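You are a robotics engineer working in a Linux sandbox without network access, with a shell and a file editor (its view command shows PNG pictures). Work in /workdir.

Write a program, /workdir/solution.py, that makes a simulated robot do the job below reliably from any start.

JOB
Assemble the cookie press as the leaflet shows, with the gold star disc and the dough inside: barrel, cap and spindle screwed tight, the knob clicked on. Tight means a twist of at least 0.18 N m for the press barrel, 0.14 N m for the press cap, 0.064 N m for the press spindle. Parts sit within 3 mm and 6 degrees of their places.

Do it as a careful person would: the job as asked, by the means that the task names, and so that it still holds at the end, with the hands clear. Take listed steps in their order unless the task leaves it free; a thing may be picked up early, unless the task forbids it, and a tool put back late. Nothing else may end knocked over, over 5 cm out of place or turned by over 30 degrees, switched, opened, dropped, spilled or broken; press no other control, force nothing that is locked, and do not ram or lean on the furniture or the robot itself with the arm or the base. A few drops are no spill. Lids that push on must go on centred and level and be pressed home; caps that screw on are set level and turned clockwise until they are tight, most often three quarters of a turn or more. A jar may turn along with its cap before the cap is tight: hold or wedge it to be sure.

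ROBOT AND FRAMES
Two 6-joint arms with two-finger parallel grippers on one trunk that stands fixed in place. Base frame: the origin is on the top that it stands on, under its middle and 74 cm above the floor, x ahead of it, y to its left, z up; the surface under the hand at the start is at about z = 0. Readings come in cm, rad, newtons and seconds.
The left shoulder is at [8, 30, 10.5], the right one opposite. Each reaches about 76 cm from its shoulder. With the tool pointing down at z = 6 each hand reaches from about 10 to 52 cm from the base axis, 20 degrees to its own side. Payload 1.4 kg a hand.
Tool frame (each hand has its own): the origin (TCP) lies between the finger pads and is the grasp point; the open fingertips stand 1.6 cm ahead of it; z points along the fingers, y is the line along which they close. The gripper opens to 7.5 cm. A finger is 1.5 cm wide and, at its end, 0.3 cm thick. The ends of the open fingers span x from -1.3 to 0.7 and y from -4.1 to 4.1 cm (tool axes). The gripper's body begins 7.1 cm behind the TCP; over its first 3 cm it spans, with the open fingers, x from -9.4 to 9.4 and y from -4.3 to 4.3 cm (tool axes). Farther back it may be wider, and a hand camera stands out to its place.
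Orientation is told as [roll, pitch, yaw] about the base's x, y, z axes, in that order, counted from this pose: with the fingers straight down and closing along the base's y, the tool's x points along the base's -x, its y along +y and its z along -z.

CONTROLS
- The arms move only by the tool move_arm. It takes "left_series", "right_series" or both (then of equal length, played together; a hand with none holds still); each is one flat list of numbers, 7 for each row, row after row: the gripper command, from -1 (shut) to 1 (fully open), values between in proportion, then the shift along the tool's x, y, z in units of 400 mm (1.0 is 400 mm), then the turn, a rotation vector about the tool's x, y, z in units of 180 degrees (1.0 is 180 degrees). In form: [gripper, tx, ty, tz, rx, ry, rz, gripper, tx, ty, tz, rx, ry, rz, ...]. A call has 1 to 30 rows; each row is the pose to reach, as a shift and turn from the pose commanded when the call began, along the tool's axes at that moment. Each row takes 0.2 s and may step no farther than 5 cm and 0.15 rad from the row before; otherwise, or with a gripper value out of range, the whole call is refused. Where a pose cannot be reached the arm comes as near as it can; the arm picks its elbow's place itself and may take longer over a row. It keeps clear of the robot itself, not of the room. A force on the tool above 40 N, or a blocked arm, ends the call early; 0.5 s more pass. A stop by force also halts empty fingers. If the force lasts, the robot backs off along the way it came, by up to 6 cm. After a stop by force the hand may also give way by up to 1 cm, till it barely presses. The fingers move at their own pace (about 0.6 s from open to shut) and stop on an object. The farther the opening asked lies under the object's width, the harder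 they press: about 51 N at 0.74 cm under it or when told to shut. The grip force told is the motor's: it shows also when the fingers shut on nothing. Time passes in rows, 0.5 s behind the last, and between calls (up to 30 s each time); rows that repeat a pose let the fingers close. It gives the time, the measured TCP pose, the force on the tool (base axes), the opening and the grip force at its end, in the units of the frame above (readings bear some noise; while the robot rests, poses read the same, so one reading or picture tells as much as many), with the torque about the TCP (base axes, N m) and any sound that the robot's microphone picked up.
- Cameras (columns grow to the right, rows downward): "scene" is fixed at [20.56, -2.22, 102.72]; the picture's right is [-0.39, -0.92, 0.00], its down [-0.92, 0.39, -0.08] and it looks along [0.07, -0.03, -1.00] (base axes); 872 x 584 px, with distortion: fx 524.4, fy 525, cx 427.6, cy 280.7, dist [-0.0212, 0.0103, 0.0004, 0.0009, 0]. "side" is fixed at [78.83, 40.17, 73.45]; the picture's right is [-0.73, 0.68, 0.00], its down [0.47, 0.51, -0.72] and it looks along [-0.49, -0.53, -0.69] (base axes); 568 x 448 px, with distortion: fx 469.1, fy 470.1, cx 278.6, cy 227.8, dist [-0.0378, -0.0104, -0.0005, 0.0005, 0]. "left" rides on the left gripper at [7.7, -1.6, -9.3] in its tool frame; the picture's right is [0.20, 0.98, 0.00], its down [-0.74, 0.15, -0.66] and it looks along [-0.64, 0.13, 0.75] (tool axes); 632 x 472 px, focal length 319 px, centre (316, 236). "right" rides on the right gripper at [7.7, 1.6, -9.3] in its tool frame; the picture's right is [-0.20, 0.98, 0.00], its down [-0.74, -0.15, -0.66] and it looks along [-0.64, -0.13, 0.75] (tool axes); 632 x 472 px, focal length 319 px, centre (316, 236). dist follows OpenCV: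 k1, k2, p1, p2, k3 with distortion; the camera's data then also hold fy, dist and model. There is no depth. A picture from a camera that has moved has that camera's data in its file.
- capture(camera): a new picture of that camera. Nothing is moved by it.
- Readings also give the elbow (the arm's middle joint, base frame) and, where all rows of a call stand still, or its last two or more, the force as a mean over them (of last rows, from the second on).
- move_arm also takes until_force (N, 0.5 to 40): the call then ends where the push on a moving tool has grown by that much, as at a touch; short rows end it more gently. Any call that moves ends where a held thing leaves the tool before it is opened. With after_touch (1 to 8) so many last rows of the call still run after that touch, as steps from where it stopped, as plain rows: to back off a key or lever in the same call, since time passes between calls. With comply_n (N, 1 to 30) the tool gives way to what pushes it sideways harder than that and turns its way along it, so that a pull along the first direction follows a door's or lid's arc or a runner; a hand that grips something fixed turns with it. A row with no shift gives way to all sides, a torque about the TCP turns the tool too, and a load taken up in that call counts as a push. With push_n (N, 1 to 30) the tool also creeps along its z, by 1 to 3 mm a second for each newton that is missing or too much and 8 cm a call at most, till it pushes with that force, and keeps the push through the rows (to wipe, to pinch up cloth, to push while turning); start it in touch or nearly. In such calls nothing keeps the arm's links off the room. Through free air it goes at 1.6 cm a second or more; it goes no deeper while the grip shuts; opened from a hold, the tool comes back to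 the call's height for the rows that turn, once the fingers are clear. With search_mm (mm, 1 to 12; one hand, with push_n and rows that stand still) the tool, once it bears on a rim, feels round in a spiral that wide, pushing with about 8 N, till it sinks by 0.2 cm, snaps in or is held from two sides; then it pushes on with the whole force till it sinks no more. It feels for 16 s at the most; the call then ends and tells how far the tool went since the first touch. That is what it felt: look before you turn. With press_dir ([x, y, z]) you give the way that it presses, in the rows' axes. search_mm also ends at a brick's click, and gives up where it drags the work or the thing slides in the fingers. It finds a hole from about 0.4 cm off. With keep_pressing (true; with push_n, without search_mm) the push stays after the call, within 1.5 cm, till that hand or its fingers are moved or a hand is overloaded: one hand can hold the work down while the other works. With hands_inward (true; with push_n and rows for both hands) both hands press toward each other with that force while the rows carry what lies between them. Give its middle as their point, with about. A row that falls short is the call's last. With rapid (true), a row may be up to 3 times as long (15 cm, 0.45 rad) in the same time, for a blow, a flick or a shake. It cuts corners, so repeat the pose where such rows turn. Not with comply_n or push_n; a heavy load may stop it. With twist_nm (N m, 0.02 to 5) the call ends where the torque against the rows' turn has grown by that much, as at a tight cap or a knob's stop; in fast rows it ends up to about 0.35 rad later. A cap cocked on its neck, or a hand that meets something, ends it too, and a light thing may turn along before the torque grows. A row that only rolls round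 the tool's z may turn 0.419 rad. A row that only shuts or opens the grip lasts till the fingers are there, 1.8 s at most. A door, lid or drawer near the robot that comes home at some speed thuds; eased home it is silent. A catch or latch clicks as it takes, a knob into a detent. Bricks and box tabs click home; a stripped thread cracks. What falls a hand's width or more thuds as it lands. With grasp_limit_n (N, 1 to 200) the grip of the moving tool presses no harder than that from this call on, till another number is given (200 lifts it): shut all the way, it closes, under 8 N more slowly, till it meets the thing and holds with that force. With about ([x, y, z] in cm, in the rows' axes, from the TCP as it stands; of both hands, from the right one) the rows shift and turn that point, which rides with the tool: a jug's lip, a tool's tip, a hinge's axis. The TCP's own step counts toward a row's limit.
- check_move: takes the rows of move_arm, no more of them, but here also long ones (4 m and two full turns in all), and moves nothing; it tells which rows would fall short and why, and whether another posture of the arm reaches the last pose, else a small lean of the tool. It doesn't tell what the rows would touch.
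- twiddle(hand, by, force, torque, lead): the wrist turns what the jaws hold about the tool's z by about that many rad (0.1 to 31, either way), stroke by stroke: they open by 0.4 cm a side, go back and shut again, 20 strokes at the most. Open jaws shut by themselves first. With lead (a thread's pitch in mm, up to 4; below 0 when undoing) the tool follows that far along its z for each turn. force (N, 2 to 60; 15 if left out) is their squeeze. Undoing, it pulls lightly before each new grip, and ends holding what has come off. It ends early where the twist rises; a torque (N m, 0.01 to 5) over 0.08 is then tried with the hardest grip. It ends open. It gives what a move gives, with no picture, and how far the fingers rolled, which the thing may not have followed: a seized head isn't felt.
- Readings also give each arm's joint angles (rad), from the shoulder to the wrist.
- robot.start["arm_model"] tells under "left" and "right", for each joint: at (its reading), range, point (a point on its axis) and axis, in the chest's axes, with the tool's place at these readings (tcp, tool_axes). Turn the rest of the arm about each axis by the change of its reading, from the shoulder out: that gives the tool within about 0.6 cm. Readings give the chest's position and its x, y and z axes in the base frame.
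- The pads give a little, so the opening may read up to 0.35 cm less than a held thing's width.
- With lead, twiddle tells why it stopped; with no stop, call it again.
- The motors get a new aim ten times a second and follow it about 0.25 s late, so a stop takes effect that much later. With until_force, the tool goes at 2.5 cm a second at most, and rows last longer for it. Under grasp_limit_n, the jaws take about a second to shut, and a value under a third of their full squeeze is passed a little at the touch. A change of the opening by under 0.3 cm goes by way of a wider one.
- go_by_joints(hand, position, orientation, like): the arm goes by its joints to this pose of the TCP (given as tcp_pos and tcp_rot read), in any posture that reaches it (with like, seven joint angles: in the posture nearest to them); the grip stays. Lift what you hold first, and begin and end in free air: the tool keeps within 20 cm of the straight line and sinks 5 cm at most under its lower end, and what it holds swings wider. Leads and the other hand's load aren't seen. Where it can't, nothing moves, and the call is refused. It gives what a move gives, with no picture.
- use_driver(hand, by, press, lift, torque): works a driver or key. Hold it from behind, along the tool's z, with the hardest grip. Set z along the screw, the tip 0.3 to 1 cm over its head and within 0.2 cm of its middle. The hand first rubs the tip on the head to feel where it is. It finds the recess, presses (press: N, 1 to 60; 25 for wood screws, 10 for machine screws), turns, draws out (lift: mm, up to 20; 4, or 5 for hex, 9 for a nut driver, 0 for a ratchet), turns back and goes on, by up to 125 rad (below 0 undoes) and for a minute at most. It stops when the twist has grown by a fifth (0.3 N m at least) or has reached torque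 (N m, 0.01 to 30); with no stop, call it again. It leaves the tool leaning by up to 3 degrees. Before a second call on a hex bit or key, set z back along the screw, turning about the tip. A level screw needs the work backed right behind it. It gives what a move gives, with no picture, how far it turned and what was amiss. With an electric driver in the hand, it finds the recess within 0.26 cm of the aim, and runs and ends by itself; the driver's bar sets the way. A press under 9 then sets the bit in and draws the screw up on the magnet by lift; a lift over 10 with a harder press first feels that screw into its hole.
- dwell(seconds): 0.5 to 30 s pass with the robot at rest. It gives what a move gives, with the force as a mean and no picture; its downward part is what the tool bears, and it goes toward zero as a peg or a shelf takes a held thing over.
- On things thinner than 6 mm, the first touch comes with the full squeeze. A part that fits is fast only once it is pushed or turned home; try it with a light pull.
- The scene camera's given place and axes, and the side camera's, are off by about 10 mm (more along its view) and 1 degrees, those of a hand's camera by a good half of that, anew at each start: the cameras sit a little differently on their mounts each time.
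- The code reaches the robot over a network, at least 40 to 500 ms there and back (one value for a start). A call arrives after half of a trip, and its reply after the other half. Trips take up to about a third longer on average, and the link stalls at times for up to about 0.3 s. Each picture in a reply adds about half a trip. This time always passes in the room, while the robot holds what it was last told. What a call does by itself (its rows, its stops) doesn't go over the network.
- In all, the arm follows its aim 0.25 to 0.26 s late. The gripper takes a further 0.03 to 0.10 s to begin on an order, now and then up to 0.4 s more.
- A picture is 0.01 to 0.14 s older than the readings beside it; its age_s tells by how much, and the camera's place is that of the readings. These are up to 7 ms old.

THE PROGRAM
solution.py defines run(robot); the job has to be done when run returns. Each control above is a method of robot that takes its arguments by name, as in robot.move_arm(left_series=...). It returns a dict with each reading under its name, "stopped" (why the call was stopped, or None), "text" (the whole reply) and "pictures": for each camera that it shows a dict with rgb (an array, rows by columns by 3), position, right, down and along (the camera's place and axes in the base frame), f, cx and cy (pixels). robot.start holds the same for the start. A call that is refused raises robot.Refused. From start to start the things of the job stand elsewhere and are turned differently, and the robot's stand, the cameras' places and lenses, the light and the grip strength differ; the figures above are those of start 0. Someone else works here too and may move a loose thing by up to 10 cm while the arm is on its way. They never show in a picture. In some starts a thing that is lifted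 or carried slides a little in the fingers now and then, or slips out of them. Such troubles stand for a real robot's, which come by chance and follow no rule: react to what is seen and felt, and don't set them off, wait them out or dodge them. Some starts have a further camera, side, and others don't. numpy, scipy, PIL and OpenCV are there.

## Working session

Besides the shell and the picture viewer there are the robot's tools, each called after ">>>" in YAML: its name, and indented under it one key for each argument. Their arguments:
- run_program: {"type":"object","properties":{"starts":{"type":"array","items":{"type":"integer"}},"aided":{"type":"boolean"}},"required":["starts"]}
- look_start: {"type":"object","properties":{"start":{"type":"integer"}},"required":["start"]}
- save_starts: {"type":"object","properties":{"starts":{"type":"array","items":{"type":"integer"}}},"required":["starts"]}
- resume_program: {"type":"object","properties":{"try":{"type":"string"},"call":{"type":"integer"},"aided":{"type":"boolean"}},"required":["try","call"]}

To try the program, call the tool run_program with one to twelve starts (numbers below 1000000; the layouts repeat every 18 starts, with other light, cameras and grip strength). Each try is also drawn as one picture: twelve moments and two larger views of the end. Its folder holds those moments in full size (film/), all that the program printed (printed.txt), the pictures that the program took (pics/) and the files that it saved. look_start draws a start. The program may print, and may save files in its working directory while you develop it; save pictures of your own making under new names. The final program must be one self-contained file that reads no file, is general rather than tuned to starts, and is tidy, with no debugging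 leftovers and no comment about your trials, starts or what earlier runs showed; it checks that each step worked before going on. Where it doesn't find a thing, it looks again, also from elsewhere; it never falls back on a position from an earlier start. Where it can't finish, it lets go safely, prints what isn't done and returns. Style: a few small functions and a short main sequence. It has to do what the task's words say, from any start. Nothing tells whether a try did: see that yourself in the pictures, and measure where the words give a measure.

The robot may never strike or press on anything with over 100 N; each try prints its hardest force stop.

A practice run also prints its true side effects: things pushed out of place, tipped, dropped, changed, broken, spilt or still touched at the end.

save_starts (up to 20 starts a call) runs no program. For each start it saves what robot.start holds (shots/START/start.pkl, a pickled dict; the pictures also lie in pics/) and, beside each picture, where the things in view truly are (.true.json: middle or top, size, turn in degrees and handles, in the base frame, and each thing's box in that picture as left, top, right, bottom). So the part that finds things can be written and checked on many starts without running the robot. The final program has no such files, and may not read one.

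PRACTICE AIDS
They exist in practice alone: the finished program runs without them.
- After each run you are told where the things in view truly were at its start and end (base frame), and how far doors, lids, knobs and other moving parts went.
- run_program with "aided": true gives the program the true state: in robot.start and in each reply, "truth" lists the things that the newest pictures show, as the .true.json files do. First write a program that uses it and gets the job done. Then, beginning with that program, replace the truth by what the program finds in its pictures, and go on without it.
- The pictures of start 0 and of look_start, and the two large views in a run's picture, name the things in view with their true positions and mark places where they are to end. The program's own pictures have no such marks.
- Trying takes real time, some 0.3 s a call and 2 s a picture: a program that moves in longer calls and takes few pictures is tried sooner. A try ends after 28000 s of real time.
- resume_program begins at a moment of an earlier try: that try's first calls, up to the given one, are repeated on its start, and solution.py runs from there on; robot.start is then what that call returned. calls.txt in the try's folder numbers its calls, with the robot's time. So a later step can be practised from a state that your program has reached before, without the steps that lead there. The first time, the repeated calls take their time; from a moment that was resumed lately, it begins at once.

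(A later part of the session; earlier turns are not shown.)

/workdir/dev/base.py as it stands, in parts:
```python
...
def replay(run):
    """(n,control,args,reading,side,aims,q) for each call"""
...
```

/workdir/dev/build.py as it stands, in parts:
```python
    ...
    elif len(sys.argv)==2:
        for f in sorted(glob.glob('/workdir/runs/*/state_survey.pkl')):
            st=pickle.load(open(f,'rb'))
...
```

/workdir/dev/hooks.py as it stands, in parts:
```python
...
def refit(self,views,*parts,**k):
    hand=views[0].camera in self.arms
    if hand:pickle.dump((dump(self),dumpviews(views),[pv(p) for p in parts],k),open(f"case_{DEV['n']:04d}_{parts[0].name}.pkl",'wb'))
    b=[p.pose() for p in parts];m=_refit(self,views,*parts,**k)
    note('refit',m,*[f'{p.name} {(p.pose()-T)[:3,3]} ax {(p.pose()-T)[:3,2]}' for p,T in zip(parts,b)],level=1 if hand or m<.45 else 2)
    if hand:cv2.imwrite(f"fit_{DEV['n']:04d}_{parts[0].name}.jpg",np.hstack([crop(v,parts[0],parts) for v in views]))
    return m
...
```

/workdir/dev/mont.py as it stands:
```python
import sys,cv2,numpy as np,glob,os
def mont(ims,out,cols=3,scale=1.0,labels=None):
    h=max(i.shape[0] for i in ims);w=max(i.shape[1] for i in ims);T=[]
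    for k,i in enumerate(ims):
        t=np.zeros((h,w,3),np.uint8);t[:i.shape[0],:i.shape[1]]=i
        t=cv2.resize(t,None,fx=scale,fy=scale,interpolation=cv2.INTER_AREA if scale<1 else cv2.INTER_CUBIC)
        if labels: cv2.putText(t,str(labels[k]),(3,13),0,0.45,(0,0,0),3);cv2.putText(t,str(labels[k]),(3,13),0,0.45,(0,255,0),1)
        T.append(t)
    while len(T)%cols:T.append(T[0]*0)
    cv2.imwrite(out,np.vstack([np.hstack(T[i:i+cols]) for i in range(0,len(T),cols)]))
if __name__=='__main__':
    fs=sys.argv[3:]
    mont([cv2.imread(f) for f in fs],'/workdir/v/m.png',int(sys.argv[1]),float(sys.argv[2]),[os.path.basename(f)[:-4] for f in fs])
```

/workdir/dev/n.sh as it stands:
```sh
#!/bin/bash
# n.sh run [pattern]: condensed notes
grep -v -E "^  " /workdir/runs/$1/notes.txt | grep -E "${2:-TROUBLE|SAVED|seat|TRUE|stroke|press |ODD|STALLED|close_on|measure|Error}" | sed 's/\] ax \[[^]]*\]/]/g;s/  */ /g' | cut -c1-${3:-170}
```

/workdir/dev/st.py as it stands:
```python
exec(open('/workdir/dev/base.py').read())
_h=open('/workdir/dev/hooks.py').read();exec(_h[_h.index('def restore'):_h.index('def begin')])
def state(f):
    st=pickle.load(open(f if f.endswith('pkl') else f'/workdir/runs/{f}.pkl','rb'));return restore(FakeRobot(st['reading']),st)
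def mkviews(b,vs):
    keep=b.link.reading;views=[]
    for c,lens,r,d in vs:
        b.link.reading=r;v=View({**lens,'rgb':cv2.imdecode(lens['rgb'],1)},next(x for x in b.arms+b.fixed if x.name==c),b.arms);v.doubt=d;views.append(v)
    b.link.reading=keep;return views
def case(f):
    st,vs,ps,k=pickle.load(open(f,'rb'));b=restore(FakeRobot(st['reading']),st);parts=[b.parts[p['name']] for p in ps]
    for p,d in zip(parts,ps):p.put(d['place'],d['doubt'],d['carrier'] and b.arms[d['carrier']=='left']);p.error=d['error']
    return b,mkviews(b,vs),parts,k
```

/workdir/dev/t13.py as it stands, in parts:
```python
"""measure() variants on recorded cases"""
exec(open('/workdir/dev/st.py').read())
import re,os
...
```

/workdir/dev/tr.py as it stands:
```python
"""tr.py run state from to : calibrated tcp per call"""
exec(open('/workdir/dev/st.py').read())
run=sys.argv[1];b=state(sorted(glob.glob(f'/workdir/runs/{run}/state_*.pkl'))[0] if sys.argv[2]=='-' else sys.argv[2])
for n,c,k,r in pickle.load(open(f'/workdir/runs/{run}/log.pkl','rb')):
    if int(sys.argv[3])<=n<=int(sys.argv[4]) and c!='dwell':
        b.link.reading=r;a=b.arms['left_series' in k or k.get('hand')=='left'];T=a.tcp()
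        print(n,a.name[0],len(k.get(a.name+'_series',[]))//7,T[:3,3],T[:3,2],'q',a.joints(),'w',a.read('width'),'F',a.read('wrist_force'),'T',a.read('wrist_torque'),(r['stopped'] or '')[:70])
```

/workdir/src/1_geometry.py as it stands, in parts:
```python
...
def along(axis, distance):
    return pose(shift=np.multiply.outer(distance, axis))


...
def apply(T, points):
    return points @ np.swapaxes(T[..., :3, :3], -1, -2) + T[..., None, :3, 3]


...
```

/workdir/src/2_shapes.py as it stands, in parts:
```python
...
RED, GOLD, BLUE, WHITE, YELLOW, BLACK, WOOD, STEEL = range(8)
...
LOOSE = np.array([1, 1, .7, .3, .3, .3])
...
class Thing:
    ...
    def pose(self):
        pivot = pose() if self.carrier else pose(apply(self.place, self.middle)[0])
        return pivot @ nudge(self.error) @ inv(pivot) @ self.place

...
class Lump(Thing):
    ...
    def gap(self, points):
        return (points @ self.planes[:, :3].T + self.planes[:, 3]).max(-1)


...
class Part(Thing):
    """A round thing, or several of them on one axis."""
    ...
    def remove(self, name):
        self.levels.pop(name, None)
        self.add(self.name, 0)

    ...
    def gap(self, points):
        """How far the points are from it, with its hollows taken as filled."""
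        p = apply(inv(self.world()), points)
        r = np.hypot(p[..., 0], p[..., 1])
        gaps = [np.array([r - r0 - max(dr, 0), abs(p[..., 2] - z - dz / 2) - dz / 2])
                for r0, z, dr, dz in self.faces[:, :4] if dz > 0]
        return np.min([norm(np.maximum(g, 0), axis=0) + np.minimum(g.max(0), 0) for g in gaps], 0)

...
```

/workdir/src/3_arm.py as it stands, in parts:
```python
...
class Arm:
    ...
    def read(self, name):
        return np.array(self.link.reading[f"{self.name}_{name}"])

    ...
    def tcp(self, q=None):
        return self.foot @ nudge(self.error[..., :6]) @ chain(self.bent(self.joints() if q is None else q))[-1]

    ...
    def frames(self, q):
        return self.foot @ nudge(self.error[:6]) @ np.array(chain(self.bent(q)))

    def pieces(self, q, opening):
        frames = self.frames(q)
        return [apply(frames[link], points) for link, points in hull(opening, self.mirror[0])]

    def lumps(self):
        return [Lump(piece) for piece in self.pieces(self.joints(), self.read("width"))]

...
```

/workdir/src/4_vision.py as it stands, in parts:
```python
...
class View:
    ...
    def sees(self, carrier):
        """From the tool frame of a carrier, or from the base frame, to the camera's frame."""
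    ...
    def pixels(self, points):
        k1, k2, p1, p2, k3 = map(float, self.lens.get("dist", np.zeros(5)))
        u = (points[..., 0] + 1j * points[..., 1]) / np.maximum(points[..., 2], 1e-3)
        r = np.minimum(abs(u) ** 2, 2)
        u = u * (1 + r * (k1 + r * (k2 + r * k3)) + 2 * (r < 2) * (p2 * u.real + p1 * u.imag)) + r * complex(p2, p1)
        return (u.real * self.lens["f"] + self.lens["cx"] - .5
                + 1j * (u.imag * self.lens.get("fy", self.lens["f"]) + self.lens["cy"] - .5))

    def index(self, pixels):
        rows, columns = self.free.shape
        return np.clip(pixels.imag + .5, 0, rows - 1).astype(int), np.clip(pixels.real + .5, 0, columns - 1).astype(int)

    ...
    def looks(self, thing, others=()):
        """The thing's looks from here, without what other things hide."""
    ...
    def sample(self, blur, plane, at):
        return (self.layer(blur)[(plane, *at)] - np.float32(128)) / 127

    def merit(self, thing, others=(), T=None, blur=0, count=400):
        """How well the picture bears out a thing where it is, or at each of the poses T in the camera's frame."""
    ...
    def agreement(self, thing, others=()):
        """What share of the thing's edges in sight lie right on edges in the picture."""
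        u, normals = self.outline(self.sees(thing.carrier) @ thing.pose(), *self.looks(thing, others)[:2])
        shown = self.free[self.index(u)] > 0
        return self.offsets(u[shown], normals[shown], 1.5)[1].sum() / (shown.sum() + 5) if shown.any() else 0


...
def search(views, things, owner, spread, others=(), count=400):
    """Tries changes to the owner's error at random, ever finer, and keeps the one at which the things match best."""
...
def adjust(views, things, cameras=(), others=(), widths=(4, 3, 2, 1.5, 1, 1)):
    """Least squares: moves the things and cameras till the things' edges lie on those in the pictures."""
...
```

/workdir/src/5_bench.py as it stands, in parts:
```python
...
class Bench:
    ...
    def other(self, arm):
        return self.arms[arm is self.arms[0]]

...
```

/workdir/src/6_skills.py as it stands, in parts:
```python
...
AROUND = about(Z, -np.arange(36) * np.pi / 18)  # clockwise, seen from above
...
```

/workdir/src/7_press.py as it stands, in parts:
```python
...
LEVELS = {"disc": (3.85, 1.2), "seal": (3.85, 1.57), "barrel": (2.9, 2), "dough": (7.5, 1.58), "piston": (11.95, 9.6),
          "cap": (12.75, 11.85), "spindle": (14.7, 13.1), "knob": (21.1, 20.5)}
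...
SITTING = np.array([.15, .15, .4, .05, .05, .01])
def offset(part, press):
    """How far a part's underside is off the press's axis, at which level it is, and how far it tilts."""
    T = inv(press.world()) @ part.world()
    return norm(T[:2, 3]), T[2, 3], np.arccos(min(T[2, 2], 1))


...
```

```bash
cd /workdir; python3 dev/tr.py 035_start26 - 101 112; python3 dev/tr.py 035_start21 - 102 110;  dev/n.sh 035_start19 "measure|TRUE|TROUBLE|refit" | awk -F'[[ ]' '$2>1096' | cut -c1-120; cd runs; python3 ../dev/mont.py 3 .7 $(ls 035_start19/fit_1[12]*knob* | sed -n '2,7p') 035_start28/fit_042* 
```

```text
101 l 3 [36.   13.94  7.67] [ 0.01 -0.01 -1.  ] q [-0.37  0.32 -0.15 -0.1   0.01  1.55] w 6.69 F [-1.5  1.7  0. ] T [-0.01  0.05 -0.02] 
102 l 19 [35.94 13.79  4.12] [-0.01 -0.   -1.  ] q [-0.38  0.37 -0.07 -0.21  0.02  1.56] w 6.69 F [ 0.4  0.4 -0.9] T [ 0.02 -0.01 -0.04] 
103 l 1 [35.96 13.81  4.13] [-0. -0. -1.] q [-0.38  0.37 -0.07 -0.21  0.02  1.56] w 4.77 F [-0.7  0.2  0.1] T [ 0.    0.02 -0.02] 
104 l 4 [35.92 13.85  5.54] [-0.01 -0.   -1.  ] q [-0.38  0.36 -0.11 -0.15  0.02  1.56] w 4.77 F [ 1.1 -1.6 -0.8] T [-0.01  0.    0.05] 
107 l 18 [32.1  11.1   8.62] [-0.01 -0.   -1.  ] q [-0.51  0.35 -0.22 -0.04  0.01  1.04] w 3.24 F [-0.2  0.3  0.9] T [ 0.05  0.02 -0.02] stopped in row 8 (left hand): the held thing left the tool; the comman
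109 l 14 [21.17 30.57 30.06] [ 0.82 -0.01 -0.58] q [ 0.   -0.82 -0.01 -0.04  0.01  0.  ] w 0.01 F [-0.2 -1.3  0.3] T [-0.02 -0.06  0.07] 
110 r 0 [ 21.11 -29.92  27.53] [ 0.73 -0.03 -0.69] q [ 0.01 -0.82 -0.02 -0.01 -0.01 -0.  ] w 6.96 F [ 0.  -1.4  1.3] T [-0.03  0.07  0.09] 
111 l 0 [21.04 30.49 29.95] [ 0.81 -0.01 -0.58] q [-0.01 -0.81 -0.01 -0.03  0.01  0.01] w 0.01 F [ 0.   0.7 -1.7] T [-0.05 -0.07  0.  ] 
102 l 15 [30.44 13.48  4.06] [ 0.03 -0.18 -0.98] q [-0.62  0.16  0.17 -0.44 -0.14 -0.77] w 6.7 F [ 0.3 -0.1  0.5] T [-0.04 -0.01 -0.01] 
103 l 1 [30.43 13.45  4.06] [ 0.03 -0.18 -0.98] q [-0.62  0.16  0.17 -0.44 -0.14 -0.78] w 4.7 F [-0.2 -0.5 -0.4] T [-0.01 -0.05  0.02] 
104 l 3 [30.28 13.51  5.61] [ 0.02 -0.17 -0.99] q [-0.62  0.15  0.12 -0.37 -0.14 -0.77] w 4.7 F [-2.3  0.8 -3.2] T [-0.01 -0.04  0.02] 
107 l 15 [30.04  7.79 11.89] [ 0.01 -0.16 -0.99] q [-0.76  0.26 -0.26 -0.1  -0.12 -0.61] w 2.93 F [ 0.   0.6 -0.9] T [-0.05 -0.01 -0.01] stopped in row 7 (left hand): the held thing left the tool; the comman
109 l 15 [20.65 30.37 29.23] [ 0.78  0.01 -0.62] q [ 0.04 -0.82 -0.02 -0.04 -0.03 -0.02] w 0.01 F [ 1.3 -0.6  0.5] T [ 0.03 -0.03  0.  ] 
110 r 0 [ 21.32 -30.03  27.95] [ 0.75  0.   -0.66] q [ 0.   -0.81 -0.01 -0.03 -0.01 -0.01] w 6.93 F [ 0.   1.2 -1.1] T [ 0.03 -0.03 -0.07] 
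[1101 2666s] refit 1.05 knob [-0.17 -0.12 -0.03]
[1110 2676s] refit 0.64 knob [ 0.08 -0. -0.19]
[1116 2688s] refit 0.68 knob [-0.04 -0.02 0.13] foot [ 0.08 -0. 0.1 ]
[1116 2688s] measure [ 0.1 22.69 0.07]
[1117 2691s] TRUE foot [27.5, -11.0, 2.9] t0 y-87; knob [27.5, -11.0, 25.2] t2 y-100;
[1124 2704s] refit 0.61 knob [ 0.03 -0. -0.04] foot [-0.09 0.02 0.08]
[1124 2704s] measure [ 0.11 21.93 0.01]
[1125 2706s] TRUE foot [27.5, -11.0, 2.9] t0 y-87; knob [27.5, -11.1, 24.5] t6 y-99;
[1131 2718s] refit 0.61 knob [ 0. -0. 0.01] foot [-0.01 0.03 0.09]
[1131 2718s] measure [ 0.02 22.03 0.01]
[1132 2720s] TRUE foot [27.5, -11.0, 2.9] t0 y-87; knob [27.5, -11.0, 24.6] t7 y-99;
[1137 2728s] refit 0.59 knob [-0.03 -0. 0.05] foot [ 0.04 -0.02 0.11]
[1137 2728s] measure [ 0.21 21.66 0.02]
[1138 2730s] TRUE foot [27.5, -11.0, 2.9] t0 y-87; knob [27.5, -10.9, 24.2] t8 y-99;
[1146 2743s] refit 0.63 knob [ 0.06 0. -0.05] foot [ 0.02 -0. 0.1 ]
[1146 2744s] measure [ 0.07 21.98 0.05]
[1147 2745s] TRUE foot [27.5, -11.0, 2.9] t0 y-87; knob [27.6, -11.0, 24.6] t7 y-99;
[1152 2754s] refit 0.59 knob [-0.04 -0.01 -0.01] foot [ 0.03 -0.08 0.12]
[1152 2754s] measure [ 0.2 20.91 0.05]
[1153 2758s] TRUE foot [27.5, -11.0, 2.9] t0 y-87; knob [27.4, -11.2, 23.5] t9 y-99;
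[1159 2768s] refit 0.61 knob [-0. 0. 0.03] foot [-0.07 0.11 0.11]
[1159 2769s] measure [ 0.07 22. 0.02]
[1160 2771s] TRUE foot [27.5, -11.0, 2.9] t0 y-87; knob [27.5, -11.0, 24.6] t6 y-99;
[1165 2779s] refit 0.51 knob [-0. -0.01 -0.03] foot [ 0.04 -0.01 0.12]
[1165 2779s] measure [ 0.22 21. 0.01]
[1166 2783s] TRUE foot [27.5, -11.0, 2.9] t0 y-87; knob [27.4, -11.2, 23.6] t7 y-100;
[1174 2799s] refit 0.65 knob [ 0.03 0.01 -0.03] foot [-0.07 -0.07 0.08]
[1174 2799s] measure [ 0.16 22.17 0.01]
[1175 2801s] TRUE foot [27.5, -11.0, 2.9] t0 y-87; knob [27.5, -10.9, 24.7] t6 y-99;
[1180 2810s] refit 0.56 knob [-0.05 -0.02 0.04] foot [0.08 0.01 0.1 ]
[1180 2810s] measure [ 0.18 20.8 0.01]
[1181 2814s] TRUE foot [27.5, -11.0, 2.9] t0 y-87; knob [27.5, -11.1, 23.4] t6 y-99;
[1186 2822s] refit 0.60 knob [-0.05 0.02 0.16] foot [-0.02 0.05 0.1 ]
[1186 2822s] measure [ 0.04 22.03 0.05]
[1187 2824s] TRUE foot [27.5, -11.0, 2.9] t0 y-87; knob [27.5, -11.0, 24.6] t5 y-99;
[1192 2831s] refit 0.61 knob [ 0.05 -0.01 -0.17] foot [-0.02 -0.01 0.1 ]
[1192 2831s] measure [ 0.25 21. 0.06]
[1193 2833s] TRUE foot [27.5, -11.0, 2.9] t0 y-87; knob [27.5, -11.1, 23.5] t2 y-99;
[1198 2842s] refit 0.58 knob [ 0.01 -0. 0.03] foot [0.06 0.01 0.09]
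[1198 2842s] measure [ 0.05 22.11 0.03]
[1199 2844s] TRUE foot [27.5, -11.0, 2.9] t0 y-87; knob [27.5, -11.0, 24.7] t5 y-99;
[1204 2852s] refit 0.59 knob [0.02 0.01 0. ] foot [-0.01 -0.04 0.11]
[1204 2852s] measure [ 0.18 21.66 0.02]
[1205 2854s] TRUE foot [27.5, -11.0, 2.9] t0 y-87; knob [27.7, -10.9, 24.2] t8 y-99;
[1206 2855s] TROUBLE knob the knob does not go in
[1220 2874s] refit 0.74 knob [ 0.03 0. -0.09] foot [-0.13 -0.08 0.03]
[1220 2874s] measure [ 0.3 22.98 0.04]
[1221 2876s] TRUE foot [27.5, -11.0, 2.9] t0 y-87; knob [27.5, -11.4, 25.4] t8 y-100;
[1225 2882s] refit 0.75 knob [-0.15 -0.02 0.16] foot [0.11 0.05 0.11]
[1225 2882s] measure [ 0.15 21.94 0.08]
[1226 2884s] TRUE foot [27.5, -11.0, 2.9] t0 y-87; knob [27.5, -10.9, 24.5] t6 y-99;
[1230 2889s] refit 0.76 knob [-0. -0.02 -0.01] foot [-0.04 0.07 0.09]
[1230 2889s] measure [ 0.11 22.07 0.01]
[1231 2891s] TRUE foot [27.5, -11.0, 2.9] t0 y-87; knob [27.6, -11.1, 24.6] t2 y-99;
[1238 2905s] refit 0.77 knob [-0.03 -0.02 0.03] foot [ 0.07 -0.05 0.09]
[1238 2905s] measure [ 0.1 22.14 0.02]
[1239 2907s] TRUE foot [27.5, -11.0, 2.9] t0 y-87; knob [27.4, -10.9, 24.7] t1 y-99;
[1244 2915s] refit 0.69 knob [-0.02 0.01 0.02] foot [-0.03 -0.01 0.1 ]
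[1244 2915s] measure [ 0.1 20.94 0.01]
[1245 2916s] TRUE foot [27.5, -11.0, 2.9] t0 y-87; knob [27.5, -11.1, 23.5] t2 y-99;
[1256 2929s] refit 1.21 foot [-0.01 -0.08 0.02]
[1257 2931s] TRUE foot [27.5, -11.1, 2.9] t0 y-86; knob [27.5, -11.1, 23.1] t0 y-98;
[1265 2936s] TRUE foot [27.5, -11.1, 2.9] t0 y-86; cap [27.5, -11.1, 14.5] t0 y13; slit disc [25.8, 21.6, 2.8] t0 y-91; 
```

View /workdir/v/m.png

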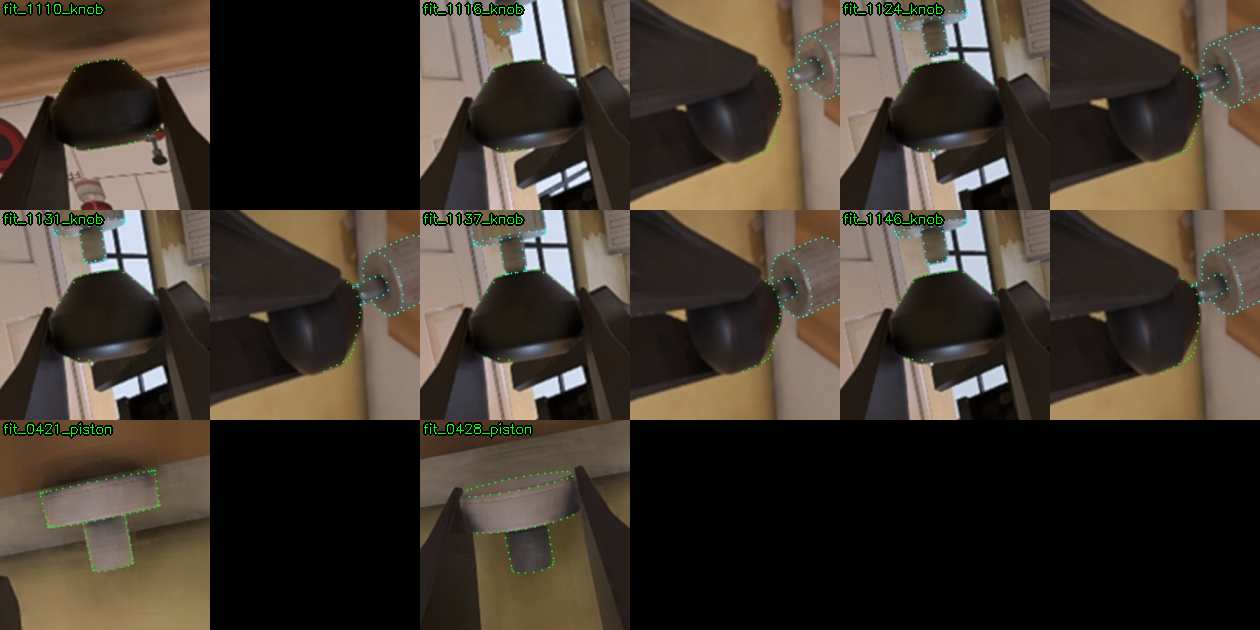

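```bash
cd /workdir; python3 dev/tr.py 035_start23 - 104 108; grep -h -A6 -E "close_on (disc|seal)" runs/035*/notes.txt | grep width | cut -c1-60; dev/n.sh 035_start28 "plan|piston" | tail -9| cut -c1-140; dev/n.sh 035_start35 "plan|knob" | tail -24 | head -14| cut -c1-140;  dev/n.sh 035_start31 "plan|dough|width" | awk -F'[[ ]' '$2>420 && $2<545' | cut -c1-140; cd runs; python3 ../dev/mont.py 6 .7 $(ls 035_start31/fit_0[45]*dough* | head -12)
```

```text
105 r 4 [30.88 13.26  7.75] [ 0.01  0.02 -1.  ] q [ 1.15  0.9  -1.11  0.14  0.02  1.75] w 6.64 F [-3.1 -8.  -2. ] T [ 0.05 -0.04  0.06] 
106 r 19 [30.58 13.12  4.03] [-0.01 -0.01 -1.  ] q [ 1.16  0.91 -0.98  0.03  0.02  1.74] w 6.64 F [-1.6 -2.6 -0.9] T [ 0.02  0.01 -0.01] 
107 r 1 [30.49 13.02  3.74] [-0.01 -0.01 -1.  ] q [ 1.16  0.91 -0.97  0.03  0.02  1.74] w 4.72 F [ 0.4  0.5 -0.7] T [0.05 0.01 0.02] 
108 r 4 [30.48 13.05  5.61] [-0.01 -0.01 -1.  ] q [ 1.16  0.92 -1.06  0.11  0.02  1.75] w 4.72 F [ 1.5  3.2 -0.4] T [-0.03 -0.01 -0.01] 
[102 628s]  width 4.77 miss [ 0.   -0.01 -0.06] bias [ 0.53 
[149 714s]  width 4.75 miss [-0.01  0.02 -0.03] bias [-0.69 
[103 621s]  width 4.7 miss [-0.06 -0.01  0.06] bias [-0.13 -
[137 677s]  width 4.75 miss [0.05 0.03 0.07] bias [-0.14 -1.
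[107 587s]  width 4.72 miss [-0.12  0.16  0.34] bias [ 0.17 
[192 850s]  width 4.74 miss [-0.    0.07  0.06] bias [-0.26 
[103 614s]  width 4.77 miss [-0.04 -0.02 -0.06] bias [-0.41 
[164 714s]  width 4.74 miss [ 0.03 -0.08 -0.01] bias [ 0.91 
[212 808s]  width 4.77 miss [ 0.01 -0.1  -0.06] bias [-1.74 
[102 612s]  width 4.71 miss [-0.07 -0.05 -0.08] bias [ 0.41 
[149 696s]  width 4.73 miss [ 0.03 -0.01  0.06] bias [-0.57 
[101 606s]  width 4.77 miss [0.04 0.06 0.05] bias [ 0.89 -2.
[160 731s]  width 4.76 miss [-0.   -0.07  0.03] bias [-0.65 
[139 671s]  width 4.75 miss [-0.02 -0.   -0.01] bias [-1.64 
[198 819s]  width 4.75 miss [ 0.06 -0.07  0.04] bias [ 0.05 
[102 609s]  width 4.74 miss [ 0.01  0.03 -0.02] bias [-0.52 
[187 807s]  width 4.73 miss [-0.03 -0.08 -0.13] bias [-0.58 
[428 1291s] refit 0.48 piston [-0.24 -0.03 0.25]
[428 1306s] TROUBLE piston I find no way to handle the piston
[436 1328s] SAVED piston1
[436 1340s] TROUBLE piston I find no way to handle the piston
[443 1356s] SAVED piston2
[443 1365s] TROUBLE piston I find no way to handle the piston
[450 1378s] SAVED piston3
[450 1386s] TROUBLE piston I find no way to handle the piston
[457 1403s] TRUE foot [21.2, -3.2, 1.7] t0 y-95; cap [39.9, -27.1, 2.7] t0 y-88; slit disc [30.5, 21.2, 2.8] t0 y-90; knob [47.9, 4.0, 2.6] 
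[1118 2674s] refit 1.38 knob [-0.14 -0.17 -0. ]
[1124 2680s] plan knob goal 0 of 7 1.49
[1124 2680s] close_on knob left 1.49 lean 35.00 h 1.70 [16.82 -2.09 1.42]
[1128 2684s] refit 1.30 knob [-0.12 -0.1 -0.01]
[1135 2692s] refit 0.64 knob [-0.21 0.02 0.2 ]
[1138 2696s] refit 0.71 knob [-0.14 0.02 0.19]
[1144 2702s] refit 1.48 knob [ 0.45 0.44 -0.03]
[1150 2708s] TROUBLE knob I can't bring the knob to the press
[1157 2713s] SAVED knob1
[1157 2715s] plan knob goal 0 of 7 1.52
[1157 2715s] close_on knob left 1.52 lean 35.00 h 1.70 [17.22 -0.94 1.39]
[1161 2719s] refit 1.30 knob [-0.12 -0.09 0.01]
[1167 2725s] refit 0.82 knob [ 0.38 -0.02 -0.45]
[1173 2736s] refit 0.91 knob [-0.21 -0. 0.29] foot [ 0.03 -0.02 -0.01]
[421 1353s] SAVED dough0
[421 1354s] plan dough goal 6 of 7 2.78
[421 1354s] close_on dough right 2.78 lean -95.00 h 7.10 [16.14 -0.28 1.9 ]
[426 1361s] refit 1.20 dough [-0.18 -0.02 0.01]
[429 1366s] width 3.65 miss [-0.03 -0.01 0. ] bias [ 0.65 0.09 -4.01 -2.83 -0.2 -1.4 ]
[432 1369s] refit 0.61 dough [ 0.01 0.04 -0.01]
[432 1369s] plan dough goal 0 of 6 3.25
[436 1379s] refit 0.45 dough [-0.01 -0.05 0.81]
[436 1379s] close_on dough left 3.25 lean 35.00 h 7.10 [30.03 0.95 24.31]
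[441 1388s] refit 0.64 dough [0.02 0.03 0.06]
[446 1413s] width 4.99 miss [ 0.03 -0.03 0.05] bias [ 0.85 -1.78 -2.5 -1.08 -2.38 -0.02]
[446 1413s] TROUBLE dough the fingers missed the dough
[459 1435s] SAVED dough1
[459 1438s] plan dough goal 0 of 6 3.46
[463 1447s] refit 0.47 dough [-0.02 -0.03 0. ]
[463 1447s] close_on dough left 3.46 lean 50.00 h 7.10 [30.49 0.69 24.17]
[468 1455s] refit 0.30 dough [-0.06 -0.01 -0.1 ]
[474 1475s] width 4.92 miss [0.02 0.01 0.01] bias [-0.02 -1.81 -0.43 -0.01 -0.16 -0.4 ]
[474 1475s] TROUBLE dough the fingers missed the dough
[487 1495s] SAVED dough2
[487 1497s] plan dough goal 0 of 6 3.53
[491 1505s] refit 0.46 dough [0.05 0.01 0.11]
[491 1505s] close_on dough left 3.53 lean 50.00 h 7.10 [30.46 0.76 24.1 ]
[496 1511s] refit 0.35 dough [-0.07 -0.01 -0.08]
[502 1534s] width 3.81 miss [-0.17 -0.15 -1.81] bias [ -3.31 2.97 -12. -12. -12. -12. ]
[508 1544s] refit -0.14 dough [-0. -0. 0.]
[508 1544s] TROUBLE dough the dough does not sit in the fingers
[516 1552s] refit -0.11 dough [ 0. -0. 0.]
[530 1574s] seek dough 1.17 [38.7 -5.16 3.07] [-0.86 -0.51 -0. ]
[531 1576s] SAVED dough3
[531 1577s] plan dough goal 0 of 7 2.86
[531 1577s] close_on dough right 2.86 lean -50.00 h 7.10 [38.7 -5.16 3.07]
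[535 1581s] refit 0.65 dough [0.04 0.03 0.04]
[541 1593s] width 3.66 miss [-0.08 0.02 -0. ] bias [ 0.01 -3.41 -1.72 1.97 -0.34 0.15]
[544 1596s] refit 0.58 dough [-0.01 -0.16 -0.08]
```

View /workdir/v/m.png

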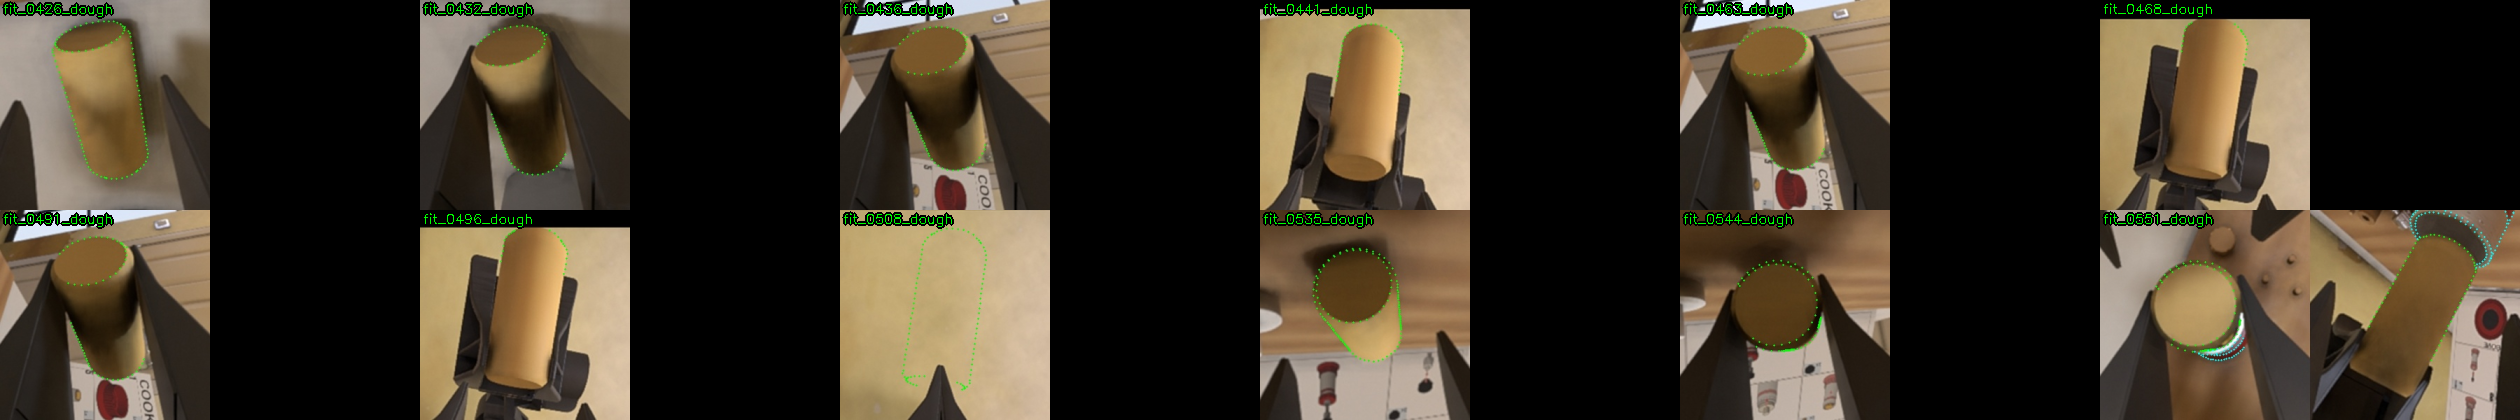

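```bash
cd /workdir; grep -E "piston" runs/035_start28/notes.txt | cut -c1-150| grep -v "^  " | head -6; cat dev/reh.py; cat > dev/t14.py <<'E'
exec(open('/workdir/dev/st.py').read())
for run,ns in (('035_start19',(497,)),('035_start35',(192,197))):
    b=state(run+'/state_survey')
    for n,c,k,r,side,rows,q in replay(run):
        if n in ns:
            b.link.reading=r;a=b.arms[side=='left'];o=b.other(a)
            P=a.pieces(q,a.read('width'));L=o.lumps()
            G=np.array([[l.gap(p).min() for l in L] for p in P]);print(n,'other',G.min(),np.unravel_index(G.argmin(),G.shape),a.tcp()[:3,3],o.tcp()[:3,3])
            if n>400:
              fr=a.frames(q)
              for frame, length, radius in (fr[0] @ along(X, -1.5), 10.5, 6.5), (fr[1], 26.4, 5.5):
                print([round(float(norm((p:=apply(inv(frame),x))-np.clip(p*Z,-length,0),axis=1).min()-radius),1) for x in P])
              print('trunk',[(round(float(norm(x[:,:2],axis=1).min()),1),x[norm(x[:,:2],axis=1).argmin()]) for x in P])
            else:
              e,f=a.error,o.error;a.error=o.error=np.zeros(24);P=a.pieces(q,a.read('width'));L=o.lumps()
              G=np.array([[l.gap(p).min() for l in L] for p in P]);print(' nominal',G.min(),np.unravel_index(G.argmin(),G.shape));a.error,o.error=e,f
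E
python3 dev/t14.py; ls runs/035_start28/pics | sed -n '1,400p' | grep -E "^04[12]|^4[12]" | head
```

```text
[59 494s] seek piston 0.61 [ 37.09 -39.79   2.4 ] [-0.01 -0.47  0.88]
[417 1274s] SAVED piston0
[417 1275s] plan piston goal 6 of 7 3.14
[417 1275s] close_on piston right 3.14 lean 65.00 h 0.70 [ 37.04 -39.58   2.41]
[421 1280s] refit 0.78 piston [-0.05  0.    0.06] ax [-0.01 -0.03 -0.02]
[428 1291s] refit 0.48 piston [-0.24 -0.03  0.25] ax [ 0.01 -0.   -0.02]
"""kinematic rehearsal: reh.py layouts..."""
exec(open('/workdir/dev/base.py').read())
import json,traceback
OUT=[]
def note(*a,**k):
    if a[0] in('TROUBLE',):OUT.append('!! '+str(a[2]))
def truth(*a):pass
def save(*a):pass
def stalled(*a):return False
class Fake:
    class Refused(Exception):pass
    def __init__(s):
        s.T={n:chain(PARK)[-1] for n in('left','right')};s.w={'left':7.5,'right':7.5};s.thing={'left':0,'right':0};s.start=s.r()
    def r(s,**k):
        o={'pictures':{},'stopped':None,'text':'click',**k}
        for n,T in s.T.items():
            T=pose([6,30 if n=='left' else -30,0])@T@DOWN
            o.update({n+'_tcp_pos':T[:3,3],n+'_tcp_rot':Rotation.from_matrix(T[:3,:3]).as_euler('xyz'),n+'_width':s.w[n],n+'_wrist_force':np.zeros(3),n+'_wrist_torque':np.zeros(3)})
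        return o
    def dwell(s,**k):return s.r()
    def go_by_joints(s,**k):return s.r()
    def move_arm(s,twist_nm=None,**k):
        n='left' if 'left_series' in k else 'right';row=np.reshape(k[n+'_series'],(-1,7))[-1]
        s.T[n]=s.T[n]@nudge(row[1:]*np.repeat([40,np.pi],3));o=(row[0]+1)*3.75;s.w[n]=o if o>.01 else s.thing[n]
        return s.r(stopped='x',text='torque grew') if twist_nm else s.r()
class V:camera=0;doubt=1;shows=lambda s,p:0;merit=lambda *a:1
adjust=lambda *a,**k:0;STIFFNESS=STIFFNESS*1000
Bench.look=lambda s,*c:[V(),V()]
Bench.refit=lambda s,*a:1
_close=close_on
def close_on(bench,part,plan,force):
    bench.link.robot.thing[plan.arm.name]=plan.grasp.width-.1
    OUT.append(f"{'H' if part.carrier else ''}{plan.arm.name[0]}{np.degrees(np.arctan2(-plan.tool[2,0],-plan.tool[2,2])):.0f}/{plan.cost:.1f}");_close(bench,part,plan,force)
_w=Bench.watch
def watch(s,*a):
    try:_w(s,*a)
    except Trouble:OUT.append('NOWATCH');raise
Bench.watch=watch
def bench_of(n):
    b=Bench(Fake());b.fixed=[0]
    for a in b.arms:a.mount=MO[a.name];a.bias*=0
    tp=truth_poses([t for f in glob.glob(f'/workdir/shots/{n}/pics/*.true.json') for t in json.load(open(f))['things']])
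    b.board.put(tp.pop('board'),STILL);b.parts={k:Part(k,T,RESTING) for k,T in tp.items()};b.lost=set()
    b.fittings=[Part(name,b.board.pose()@pose([x,y,BOARD[2]])) for name,x,y in FITTINGS]
    return b
if __name__=='__main__':
  for n in map(int,sys.argv[1:]):
    b=bench_of(n);t=time.time();OUT.clear()
    for name in ['foot',*LEVELS]:
        OUT.append('|'+name[:4])
        try:ok=name in b.parts and persist(b,name)
        except Exception:OUT.append(traceback.format_exc()[-400:]);break
        if name=='foot':OUT.append(str(b.parts['foot'].pose()[:2,3].round()))
        elif not ok:
            b.parts.pop(name,0);b.parts['foot'].add(name,LEVELS[name][1])
            for a in b.arms:a.held=None
    print('L',n,f'{time.time()-t:.0f}s',*OUT,flush=True)
497 other 17.540939111289973 (np.int64(8), np.int64(6)) [ 17.16 -21.74   2.07] [21.34 31.04 28.22]
[4.2, 4.8, 2.4, 10.1, 2.3, 10.4, 2.6, 7.3, 9.7, 13.6, -1.9]
[3.1, 3.0, 5.1, 11.9, 2.5, 11.1, 2.5, 6.8, 8.9, -2.0, -0.3]
trunk [(27.2, array([ 14.38, -23.04,  15.24])), (18.9, array([ 11.96, -14.59,  12.48])), (22.7, array([ 11.58, -19.48,   1.27])), (26.1, array([ 19.72, -17.12,   1.35])), (14.6, array([  7.69, -12.36,   2.58])), (19.9, array([17.5 , -9.52,  2.68])), (13.9, array([  9.24, -10.35,   6.01])), (11.5, array([ 9.35, -6.76, 15.58])), (12.9, array([11.86, -5.01, 23.92])), (13.3, array([10.79, -7.79, 18.69])), (21.1, array([  4.34, -20.6 ,  39.73]))]
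192 other 1.9204236199860532 (np.int64(4), np.int64(9)) [22.3  -1.87 21.32] [34.02 -1.88  7.89]
 nominal 0.4210528197957224 (np.int64(4), np.int64(9))
197 other 1.9044963307633243 (np.int64(9), np.int64(4)) [33.93 -2.06  6.91] [22.29 -1.85 21.34]
 nominal 1.639575894987809 (np.int64(9), np.int64(4))
410_right.json
410_right.png
411_left.json
411_left.png
412_scene.json
412_scene.png
417_right.json
417_right.png
418_left.json
418_left.png
```

```bash
cd /workdir; cat > dev/t12.py <<'E'
exec(open('/workdir/dev/st.py').read())
import re
for run in sys.argv[1:]:
  for n,name in re.findall(r'\[(\d+) \d+s\] seat (\w+)',open(f'/workdir/runs/{run}/notes.txt').read()):
    b,views,(press,),_=case(f'/workdir/runs/{run}/case_{int(n):04d}_foot.pkl');t=time.time()
    level=press.levels[name];b.refit(views,press);press.remove(name);part=Part(name,press.pose()@along(Z,level),SITTING)
    adjust(views,[part,press])
    alt=Part(name,press.pose()@along(Z,min(LEVELS[name][0],press.height-1)),LOOSE*[.3,.3,1,1,1,.01])
    search(views,[alt],alt,np.diag(alt.doubt),[press]);adjust(views,[alt],others=[press])
    print(run[-2:],name,*[f"{np.array(offset(p,press))} m{np.array([v.merit(p,[press]) for v in views])} a{np.array([v.agreement(p,[press]) for v in views])} |" for p in(part,alt)],flush=True)
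E
(python3 dev/t12.py 035_start23 035_start19 035_start28 > /tmp/a.txt & python3 dev/t12.py 035_start26 035_start35 > /tmp/b.txt; wait); cat /tmp/a.txt /tmp/b.txt | sed 's/  */ /g'
```

```text
23 disc [0.03 1.13 0.01] m[-0.02 0. 0.55] a[0.08 0.26 0.34] | [0.17 3.26 0.06] m[0.71 0.47 0.65] a[0.62 0.53 0.6 ] |
19 disc [0.14 1.2 0.02] m[-0.01 0.25 1.33] a[0.06 0.16 0.69] | [0.14 3.25 0.03] m[0.55 0.5 1.09] a[0.62 0.5 0.6 ] |
19 seal [0.04 1.58 0.01] m[0.31 0.42 1.15] a[0.19 0.24 0.73] | [0.37 2.81 0.09] m[0.23 0.25 1.09] a[0.23 0.2 0.71] |
19 barrel [0.02 2.84 0. ] m[0.68 1.12 0.87] a[0.3 0.53 0.73] | [0.07 2.91 0. ] m[0.95 1.12 0.9 ] a[0.69 0.6 0.73] |
19 barrel [0.04 1.91 0.01] m[0.61 1.16 0.88] a[0.4 0.46 0.74] | [0.02 2.03 0. ] m[0.8 1.16 0.81] a[0.58 0.58 0.74] |
19 dough [0.06 1.55 0.01] m[0. 0. 0.48] a[0.17 0. 0.58] | [1.32 5.95 0.26] m[0.16 0.19 0.4 ] a[0.24 0.26 0.38] |
19 piston [0.07 9.64 0.01] m[0.26 0.66 0.64] a[0.3 0.52 0.56] | [ 0.57 11.4 0.39] m[0.29 0.29 1.34] a[0.3 0.28 0.76] |
19 cap [ 0.03 12.8 0. ] m[1.02 1.15 1.28] a[0.56 0.63 0.66] | [ 0.03 12.78 0. ] m[1.06 1.14 1.29] a[0.61 0.68 0.66] |
19 cap [ 0.03 11.89 0.01] m[1.21 1.05 1.24] a[0.58 0.57 0.66] | [ 0.03 11.87 0.01] m[1.21 1.07 1.25] a[0.59 0.59 0.66] |
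19 spindle [ 0.1 14.73 0.01] m[0.6 0.41 1.03] a[0.56 0.58 0.57] | [ 0.14 14.73 0.02] m[0.59 0.44 1.1 ] a[0.57 0.58 0.58] |
19 spindle [ 0.01 13.14 0. ] m[0.89 0.85 1.14] a[0.58 0.56 0.63] | [ 0.04 13.13 0.01] m[0.89 0.85 1.13] a[0.61 0.59 0.63] |
19 knob [ 0.01 20.56 0.02] m[0.99 1.43 1.37] a[0.55 0.64 0.76] | [ 0.02 20.55 0.02] m[1.02 1.44 1.38] a[0.55 0.66 0.77] |
28 disc [0.11 1.1 0.05] m[0.44 0.34 1.68] a[0.33 0.21 0.64] | [0.2 2.87 0.22] m[0.57 0.41 1.71] a[0.48 0.34 0.76] |
28 seal [0.07 1.56 0.02] m[0.26 0.48 1.02] a[0.31 0.34 0.63] | [0.11 2.79 0.38] m[0.27 0.38 0.93] a[0.24 0.32 0.49] |
28 barrel [0.02 2.83 0. ] m[0.6 1.07 0.99] a[0.69 0.52 0.75] | [0.12 2.85 0.01] m[0.62 0.94 0.72] a[0.78 0.45 0.72] |
28 barrel [0.1 1.98 0.01] m[0.85 1.09 0.98] a[0.57 0.49 0.78] | [0.1 2.05 0.01] m[0.9 1.22 0.97] a[0.63 0.64 0.78] |
28 dough [0.11 1.54 0.03] m[0.11 0. 0.68] a[0.25 0. 0.57] | [1.13 5.75 0.21] m[0.32 0.22 0.72] a[0.34 0.28 0.62] |
26 disc [0.21 1.16 0.04] m[0.43 0.55 1.5 ] a[0.3 0.52 0.68] | [0.13 3.2 0.08] m[0.69 0.6 1.44] a[0.59 0.66 0.74] |
26 seal [0.07 1.49 0.03] m[0. 0.65 1.04] a[0. 0.47 0.62] | [0.08 1.63 0.04] m[0. 0.67 1.04] a[0. 0.52 0.67] |
26 barrel [0.01 2.84 0. ] m[1.36 1.21 0.75] a[0.65 0.64 0.84] | [0.02 2.84 0. ] m[1.36 1.21 0.75] a[0.65 0.65 0.84] |
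26 barrel [0.08 1.96 0.01] m[0.83 1.21 0.9 ] a[0.56 0.62 0.84] | [0.05 2.03 0.01] m[0.91 1.22 0.89] a[0.63 0.71 0.84] |
26 dough [0.11 1.61 0.04] m[0.24 0. 0.65] a[0.35 0. 0.61] | [1.31 5.76 0.23] m[0.28 0.23 0.74] a[0.28 0.37 0.65] |
26 piston [0.05 9.64 0.02] m[0.41 0.61 0.96] a[0.7 0.35 0.7 ] | [0.1 9.74 0.02] m[0.42 0.64 0.96] a[0.73 0.67 0.72] |
26 cap [ 0.01 12.81 0. ] m[1.42 1.09 1.15] a[0.7 0.64 0.77] | [ 0.02 12.79 0. ] m[1.45 1.12 1.15] a[0.71 0.69 0.77] |
26 cap [ 0.03 11.91 0. ] m[1.35 1.14 1.13] a[0.54 0.61 0.75] | [ 0.06 11.96 0. ] m[1.37 1.15 1.16] a[0.69 0.74 0.75] |
26 spindle [ 0.02 14.7 0.01] m[0.89 0.35 1.09] a[0.54 0.6 0.69] | [ 0.05 14.6 0.01] m[1.06 0.33 1.12] a[0.64 0.59 0.69] |
26 spindle [ 0.07 13.11 0.01] m[0.85 1. 0.98] a[0.5 0.61 0.68] | [ 0.11 13.04 0.01] m[0.93 1.09 0.97] a[0.61 0.67 0.68] |
26 knob [ 0.06 20.53 0.03] m[1.29 1.03 1.5 ] a[0.56 0.47 0.8 ] | [ 0.06 20.59 0.03] m[1.39 1.02 1.5 ] a[0.59 0.57 0.8 ] |
35 disc [0.13 1.08 0.06] m[ 1.16 -0.04 1.67] a[0.34 0.03 0.74] | [0.07 3.31 0.02] m[1.08 0.56 1.41] a[0.52 0.61 0.6 ] |
35 seal [0.02 1.57 0.03] m[0.32 0.51 1.15] a[0.38 0.3 0.69] | [0.26 2.9 0.32] m[0.3 0.57 0.99] a[0.25 0.44 0.48] |
35 barrel [0.01 2.83 0. ] m[0.83 1.22 0.82] a[0.5 0.6 0.65] | [0.03 2.87 0. ] m[0.89 1.25 0.82] a[0.71 0.63 0.65] |
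35 barrel [0.03 1.95 0. ] m[0.94 1.19 0.76] a[0.57 0.6 0.67] | [0.08 1.98 0.01] m[0.95 1.16 0.74] a[0.61 0.64 0.66] |
35 dough [0.03 1.45 0.02] m[0. 0. 0.42] a[0. 0. 0.51] | [1.07 5.89 0.23] m[0.19 0.66 0.34] a[0.37 0.52 0.29] |
35 piston [0.08 9.64 0. ] m[0.72 0.43 0.62] a[0.62 0.24 0.56] | [ 0.57 11.2 0.31] m[0.21 0.01 1.32] a[0.2 0.19 0.84] |
35 cap [ 0.01 12.8 0.01] m[0.8 1.28 1.02] a[0.65 0.64 0.63] | [ 0.02 12.78 0.01] m[0.8 1.29 1.01] a[0.67 0.7 0.63] |
35 cap [ 0.02 11.93 0. ] m[1.13 1.31 0.98] a[0.55 0.56 0.65] | [ 0.03 11.89 0. ] m[1.15 1.32 0.98] a[0.63 0.63 0.65] |
35 spindle [ 0.04 14.71 0.01] m[0.77 0.86 0.95] a[0.43 0.43 0.56] | [ 0.07 14.65 0.01] m[0.87 0.97 1.03] a[0.62 0.55 0.56] |
35 spindle [ 0.01 13.11 0. ] m[0.7 0.82 1.02] a[0.48 0.53 0.56] | [ 0.56 13.08 0.08] m[0.7 0.62 1.03] a[0.54 0.46 0.6 ] |
35 knob [ 0.03 20.54 0.01] m[1.09 1.31 1.37] a[0.52 0.56 0.75] | [ 0.05 20.6 0.02] m[1.09 1.42 1.36] a[0.6 0.69 0.76] |
```

```bash
cd /workdir; cat > dev/t12.py <<'E'
exec(open('/workdir/dev/st.py').read())
import re
def painted(self,part,others):
    _,_,face,colours=self.looks(part,others)
    at=self.index(self.pixels(apply(self.sees(None)@part.pose(),face)))
    return (np.sign(self.sample(0,colours,at)-np.max([self.sample(0,c,at) for c in {RED,GOLD,BLUE}-{*colours}],0))*self.free[at]).sum()
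for run in sys.argv[1:]:
  for n,name in re.findall(r'\[(\d+) \d+s\] seat (disc|seal)',open(f'{run}/notes.txt').read()):
    b,views,(press,),_=case(f'{run}/case_{int(n):04d}_foot.pkl');t=time.time()
    level=press.levels[name];b.refit(views,press);press.remove(name);part=Part(name,press.pose()@along(Z,level),SITTING)
    s0=np.array([painted(v,part,[press]) for v in views])
    S=np.array([[painted(v,Part(name,press.pose()@T),[press]) for v in views] for T in AROUND[::3]@pose([-.25,0,level/2+1.6],(3.3-level)/4.6*Y)])
    print(run[-11:],name,s0,S[S.sum(1).argmax()],S.sum(1).max()-s0.sum(),(press.pose()@AROUND[::3][S.sum(1).argmax()])[:3,0],flush=True)
E
python3 dev/t12.py runs/035_start* runs/033*
```

```text
035_start19 disc [ -2.  32. 103.] [-6. 26. 97.] -16.0 [ 0.5  -0.87  0.  ]
035_start19 seal [-2. -5. 23.] [ -6. -26.   4.] -44.0 [1. 0. 0.]
035_start23 disc [29.  0. 69.] [41. 30. 77.] 50.0 [-0.5  -0.87  0.  ]
035_start26 disc [ -4.  -7. 108.] [ -5.  -5. 115.] 8.0 [0. 1. 0.]
035_start26 seal [ 0.  2. 20.] [ -1. -29.  13.] -39.0 [ 0.5   0.87 -0.01]
035_start28 disc [ -5.   8. 119.] [ -5.   6. 122.] 1.0 [ 0.  1. -0.]
035_start28 seal [-2. -8. 15.] [-14. -11.   6.] -24.0 [ 0.  1. -0.]
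035_start30 disc [  0.  19. 115.] [ -5.  15. 103.] -21.0 [0.87 0.5  0.  ]
035_start30 seal [-2. -5. 26.] [ -8. -10.   9.] -28.0 [0.5  0.87 0.  ]
035_start31 disc [-11.  68. 122.] [-10.  54. 116.] -19.0 [ 0.87  0.5  -0.  ]
035_start31 seal [-3. -8. 22.] [-14. -16.  18.] -23.0 [-0.5   0.87 -0.  ]
035_start35 disc [107.  -6. 113.] [100.  -6. 111.] -9.0 [-0.5  -0.87 -0.  ]
035_start35 seal [ 2. 11. 11.] [ -7. -11.   0.] -42.0 [0.5  0.87 0.  ]
```

```bash
cd /workdir/runs; f=""; for s in 26 28 19 35; do for n in $(grep -E "seat (disc|seal)" 035_start$s/notes.txt | sed 's/\[\([0-9]*\) .*/\1/'); do f="$f 035_start$s/fit_0${n}_foot.jpg"; done; done; python3 ../dev/mont.py 2 .7 $f
```

```text
(no output)
```

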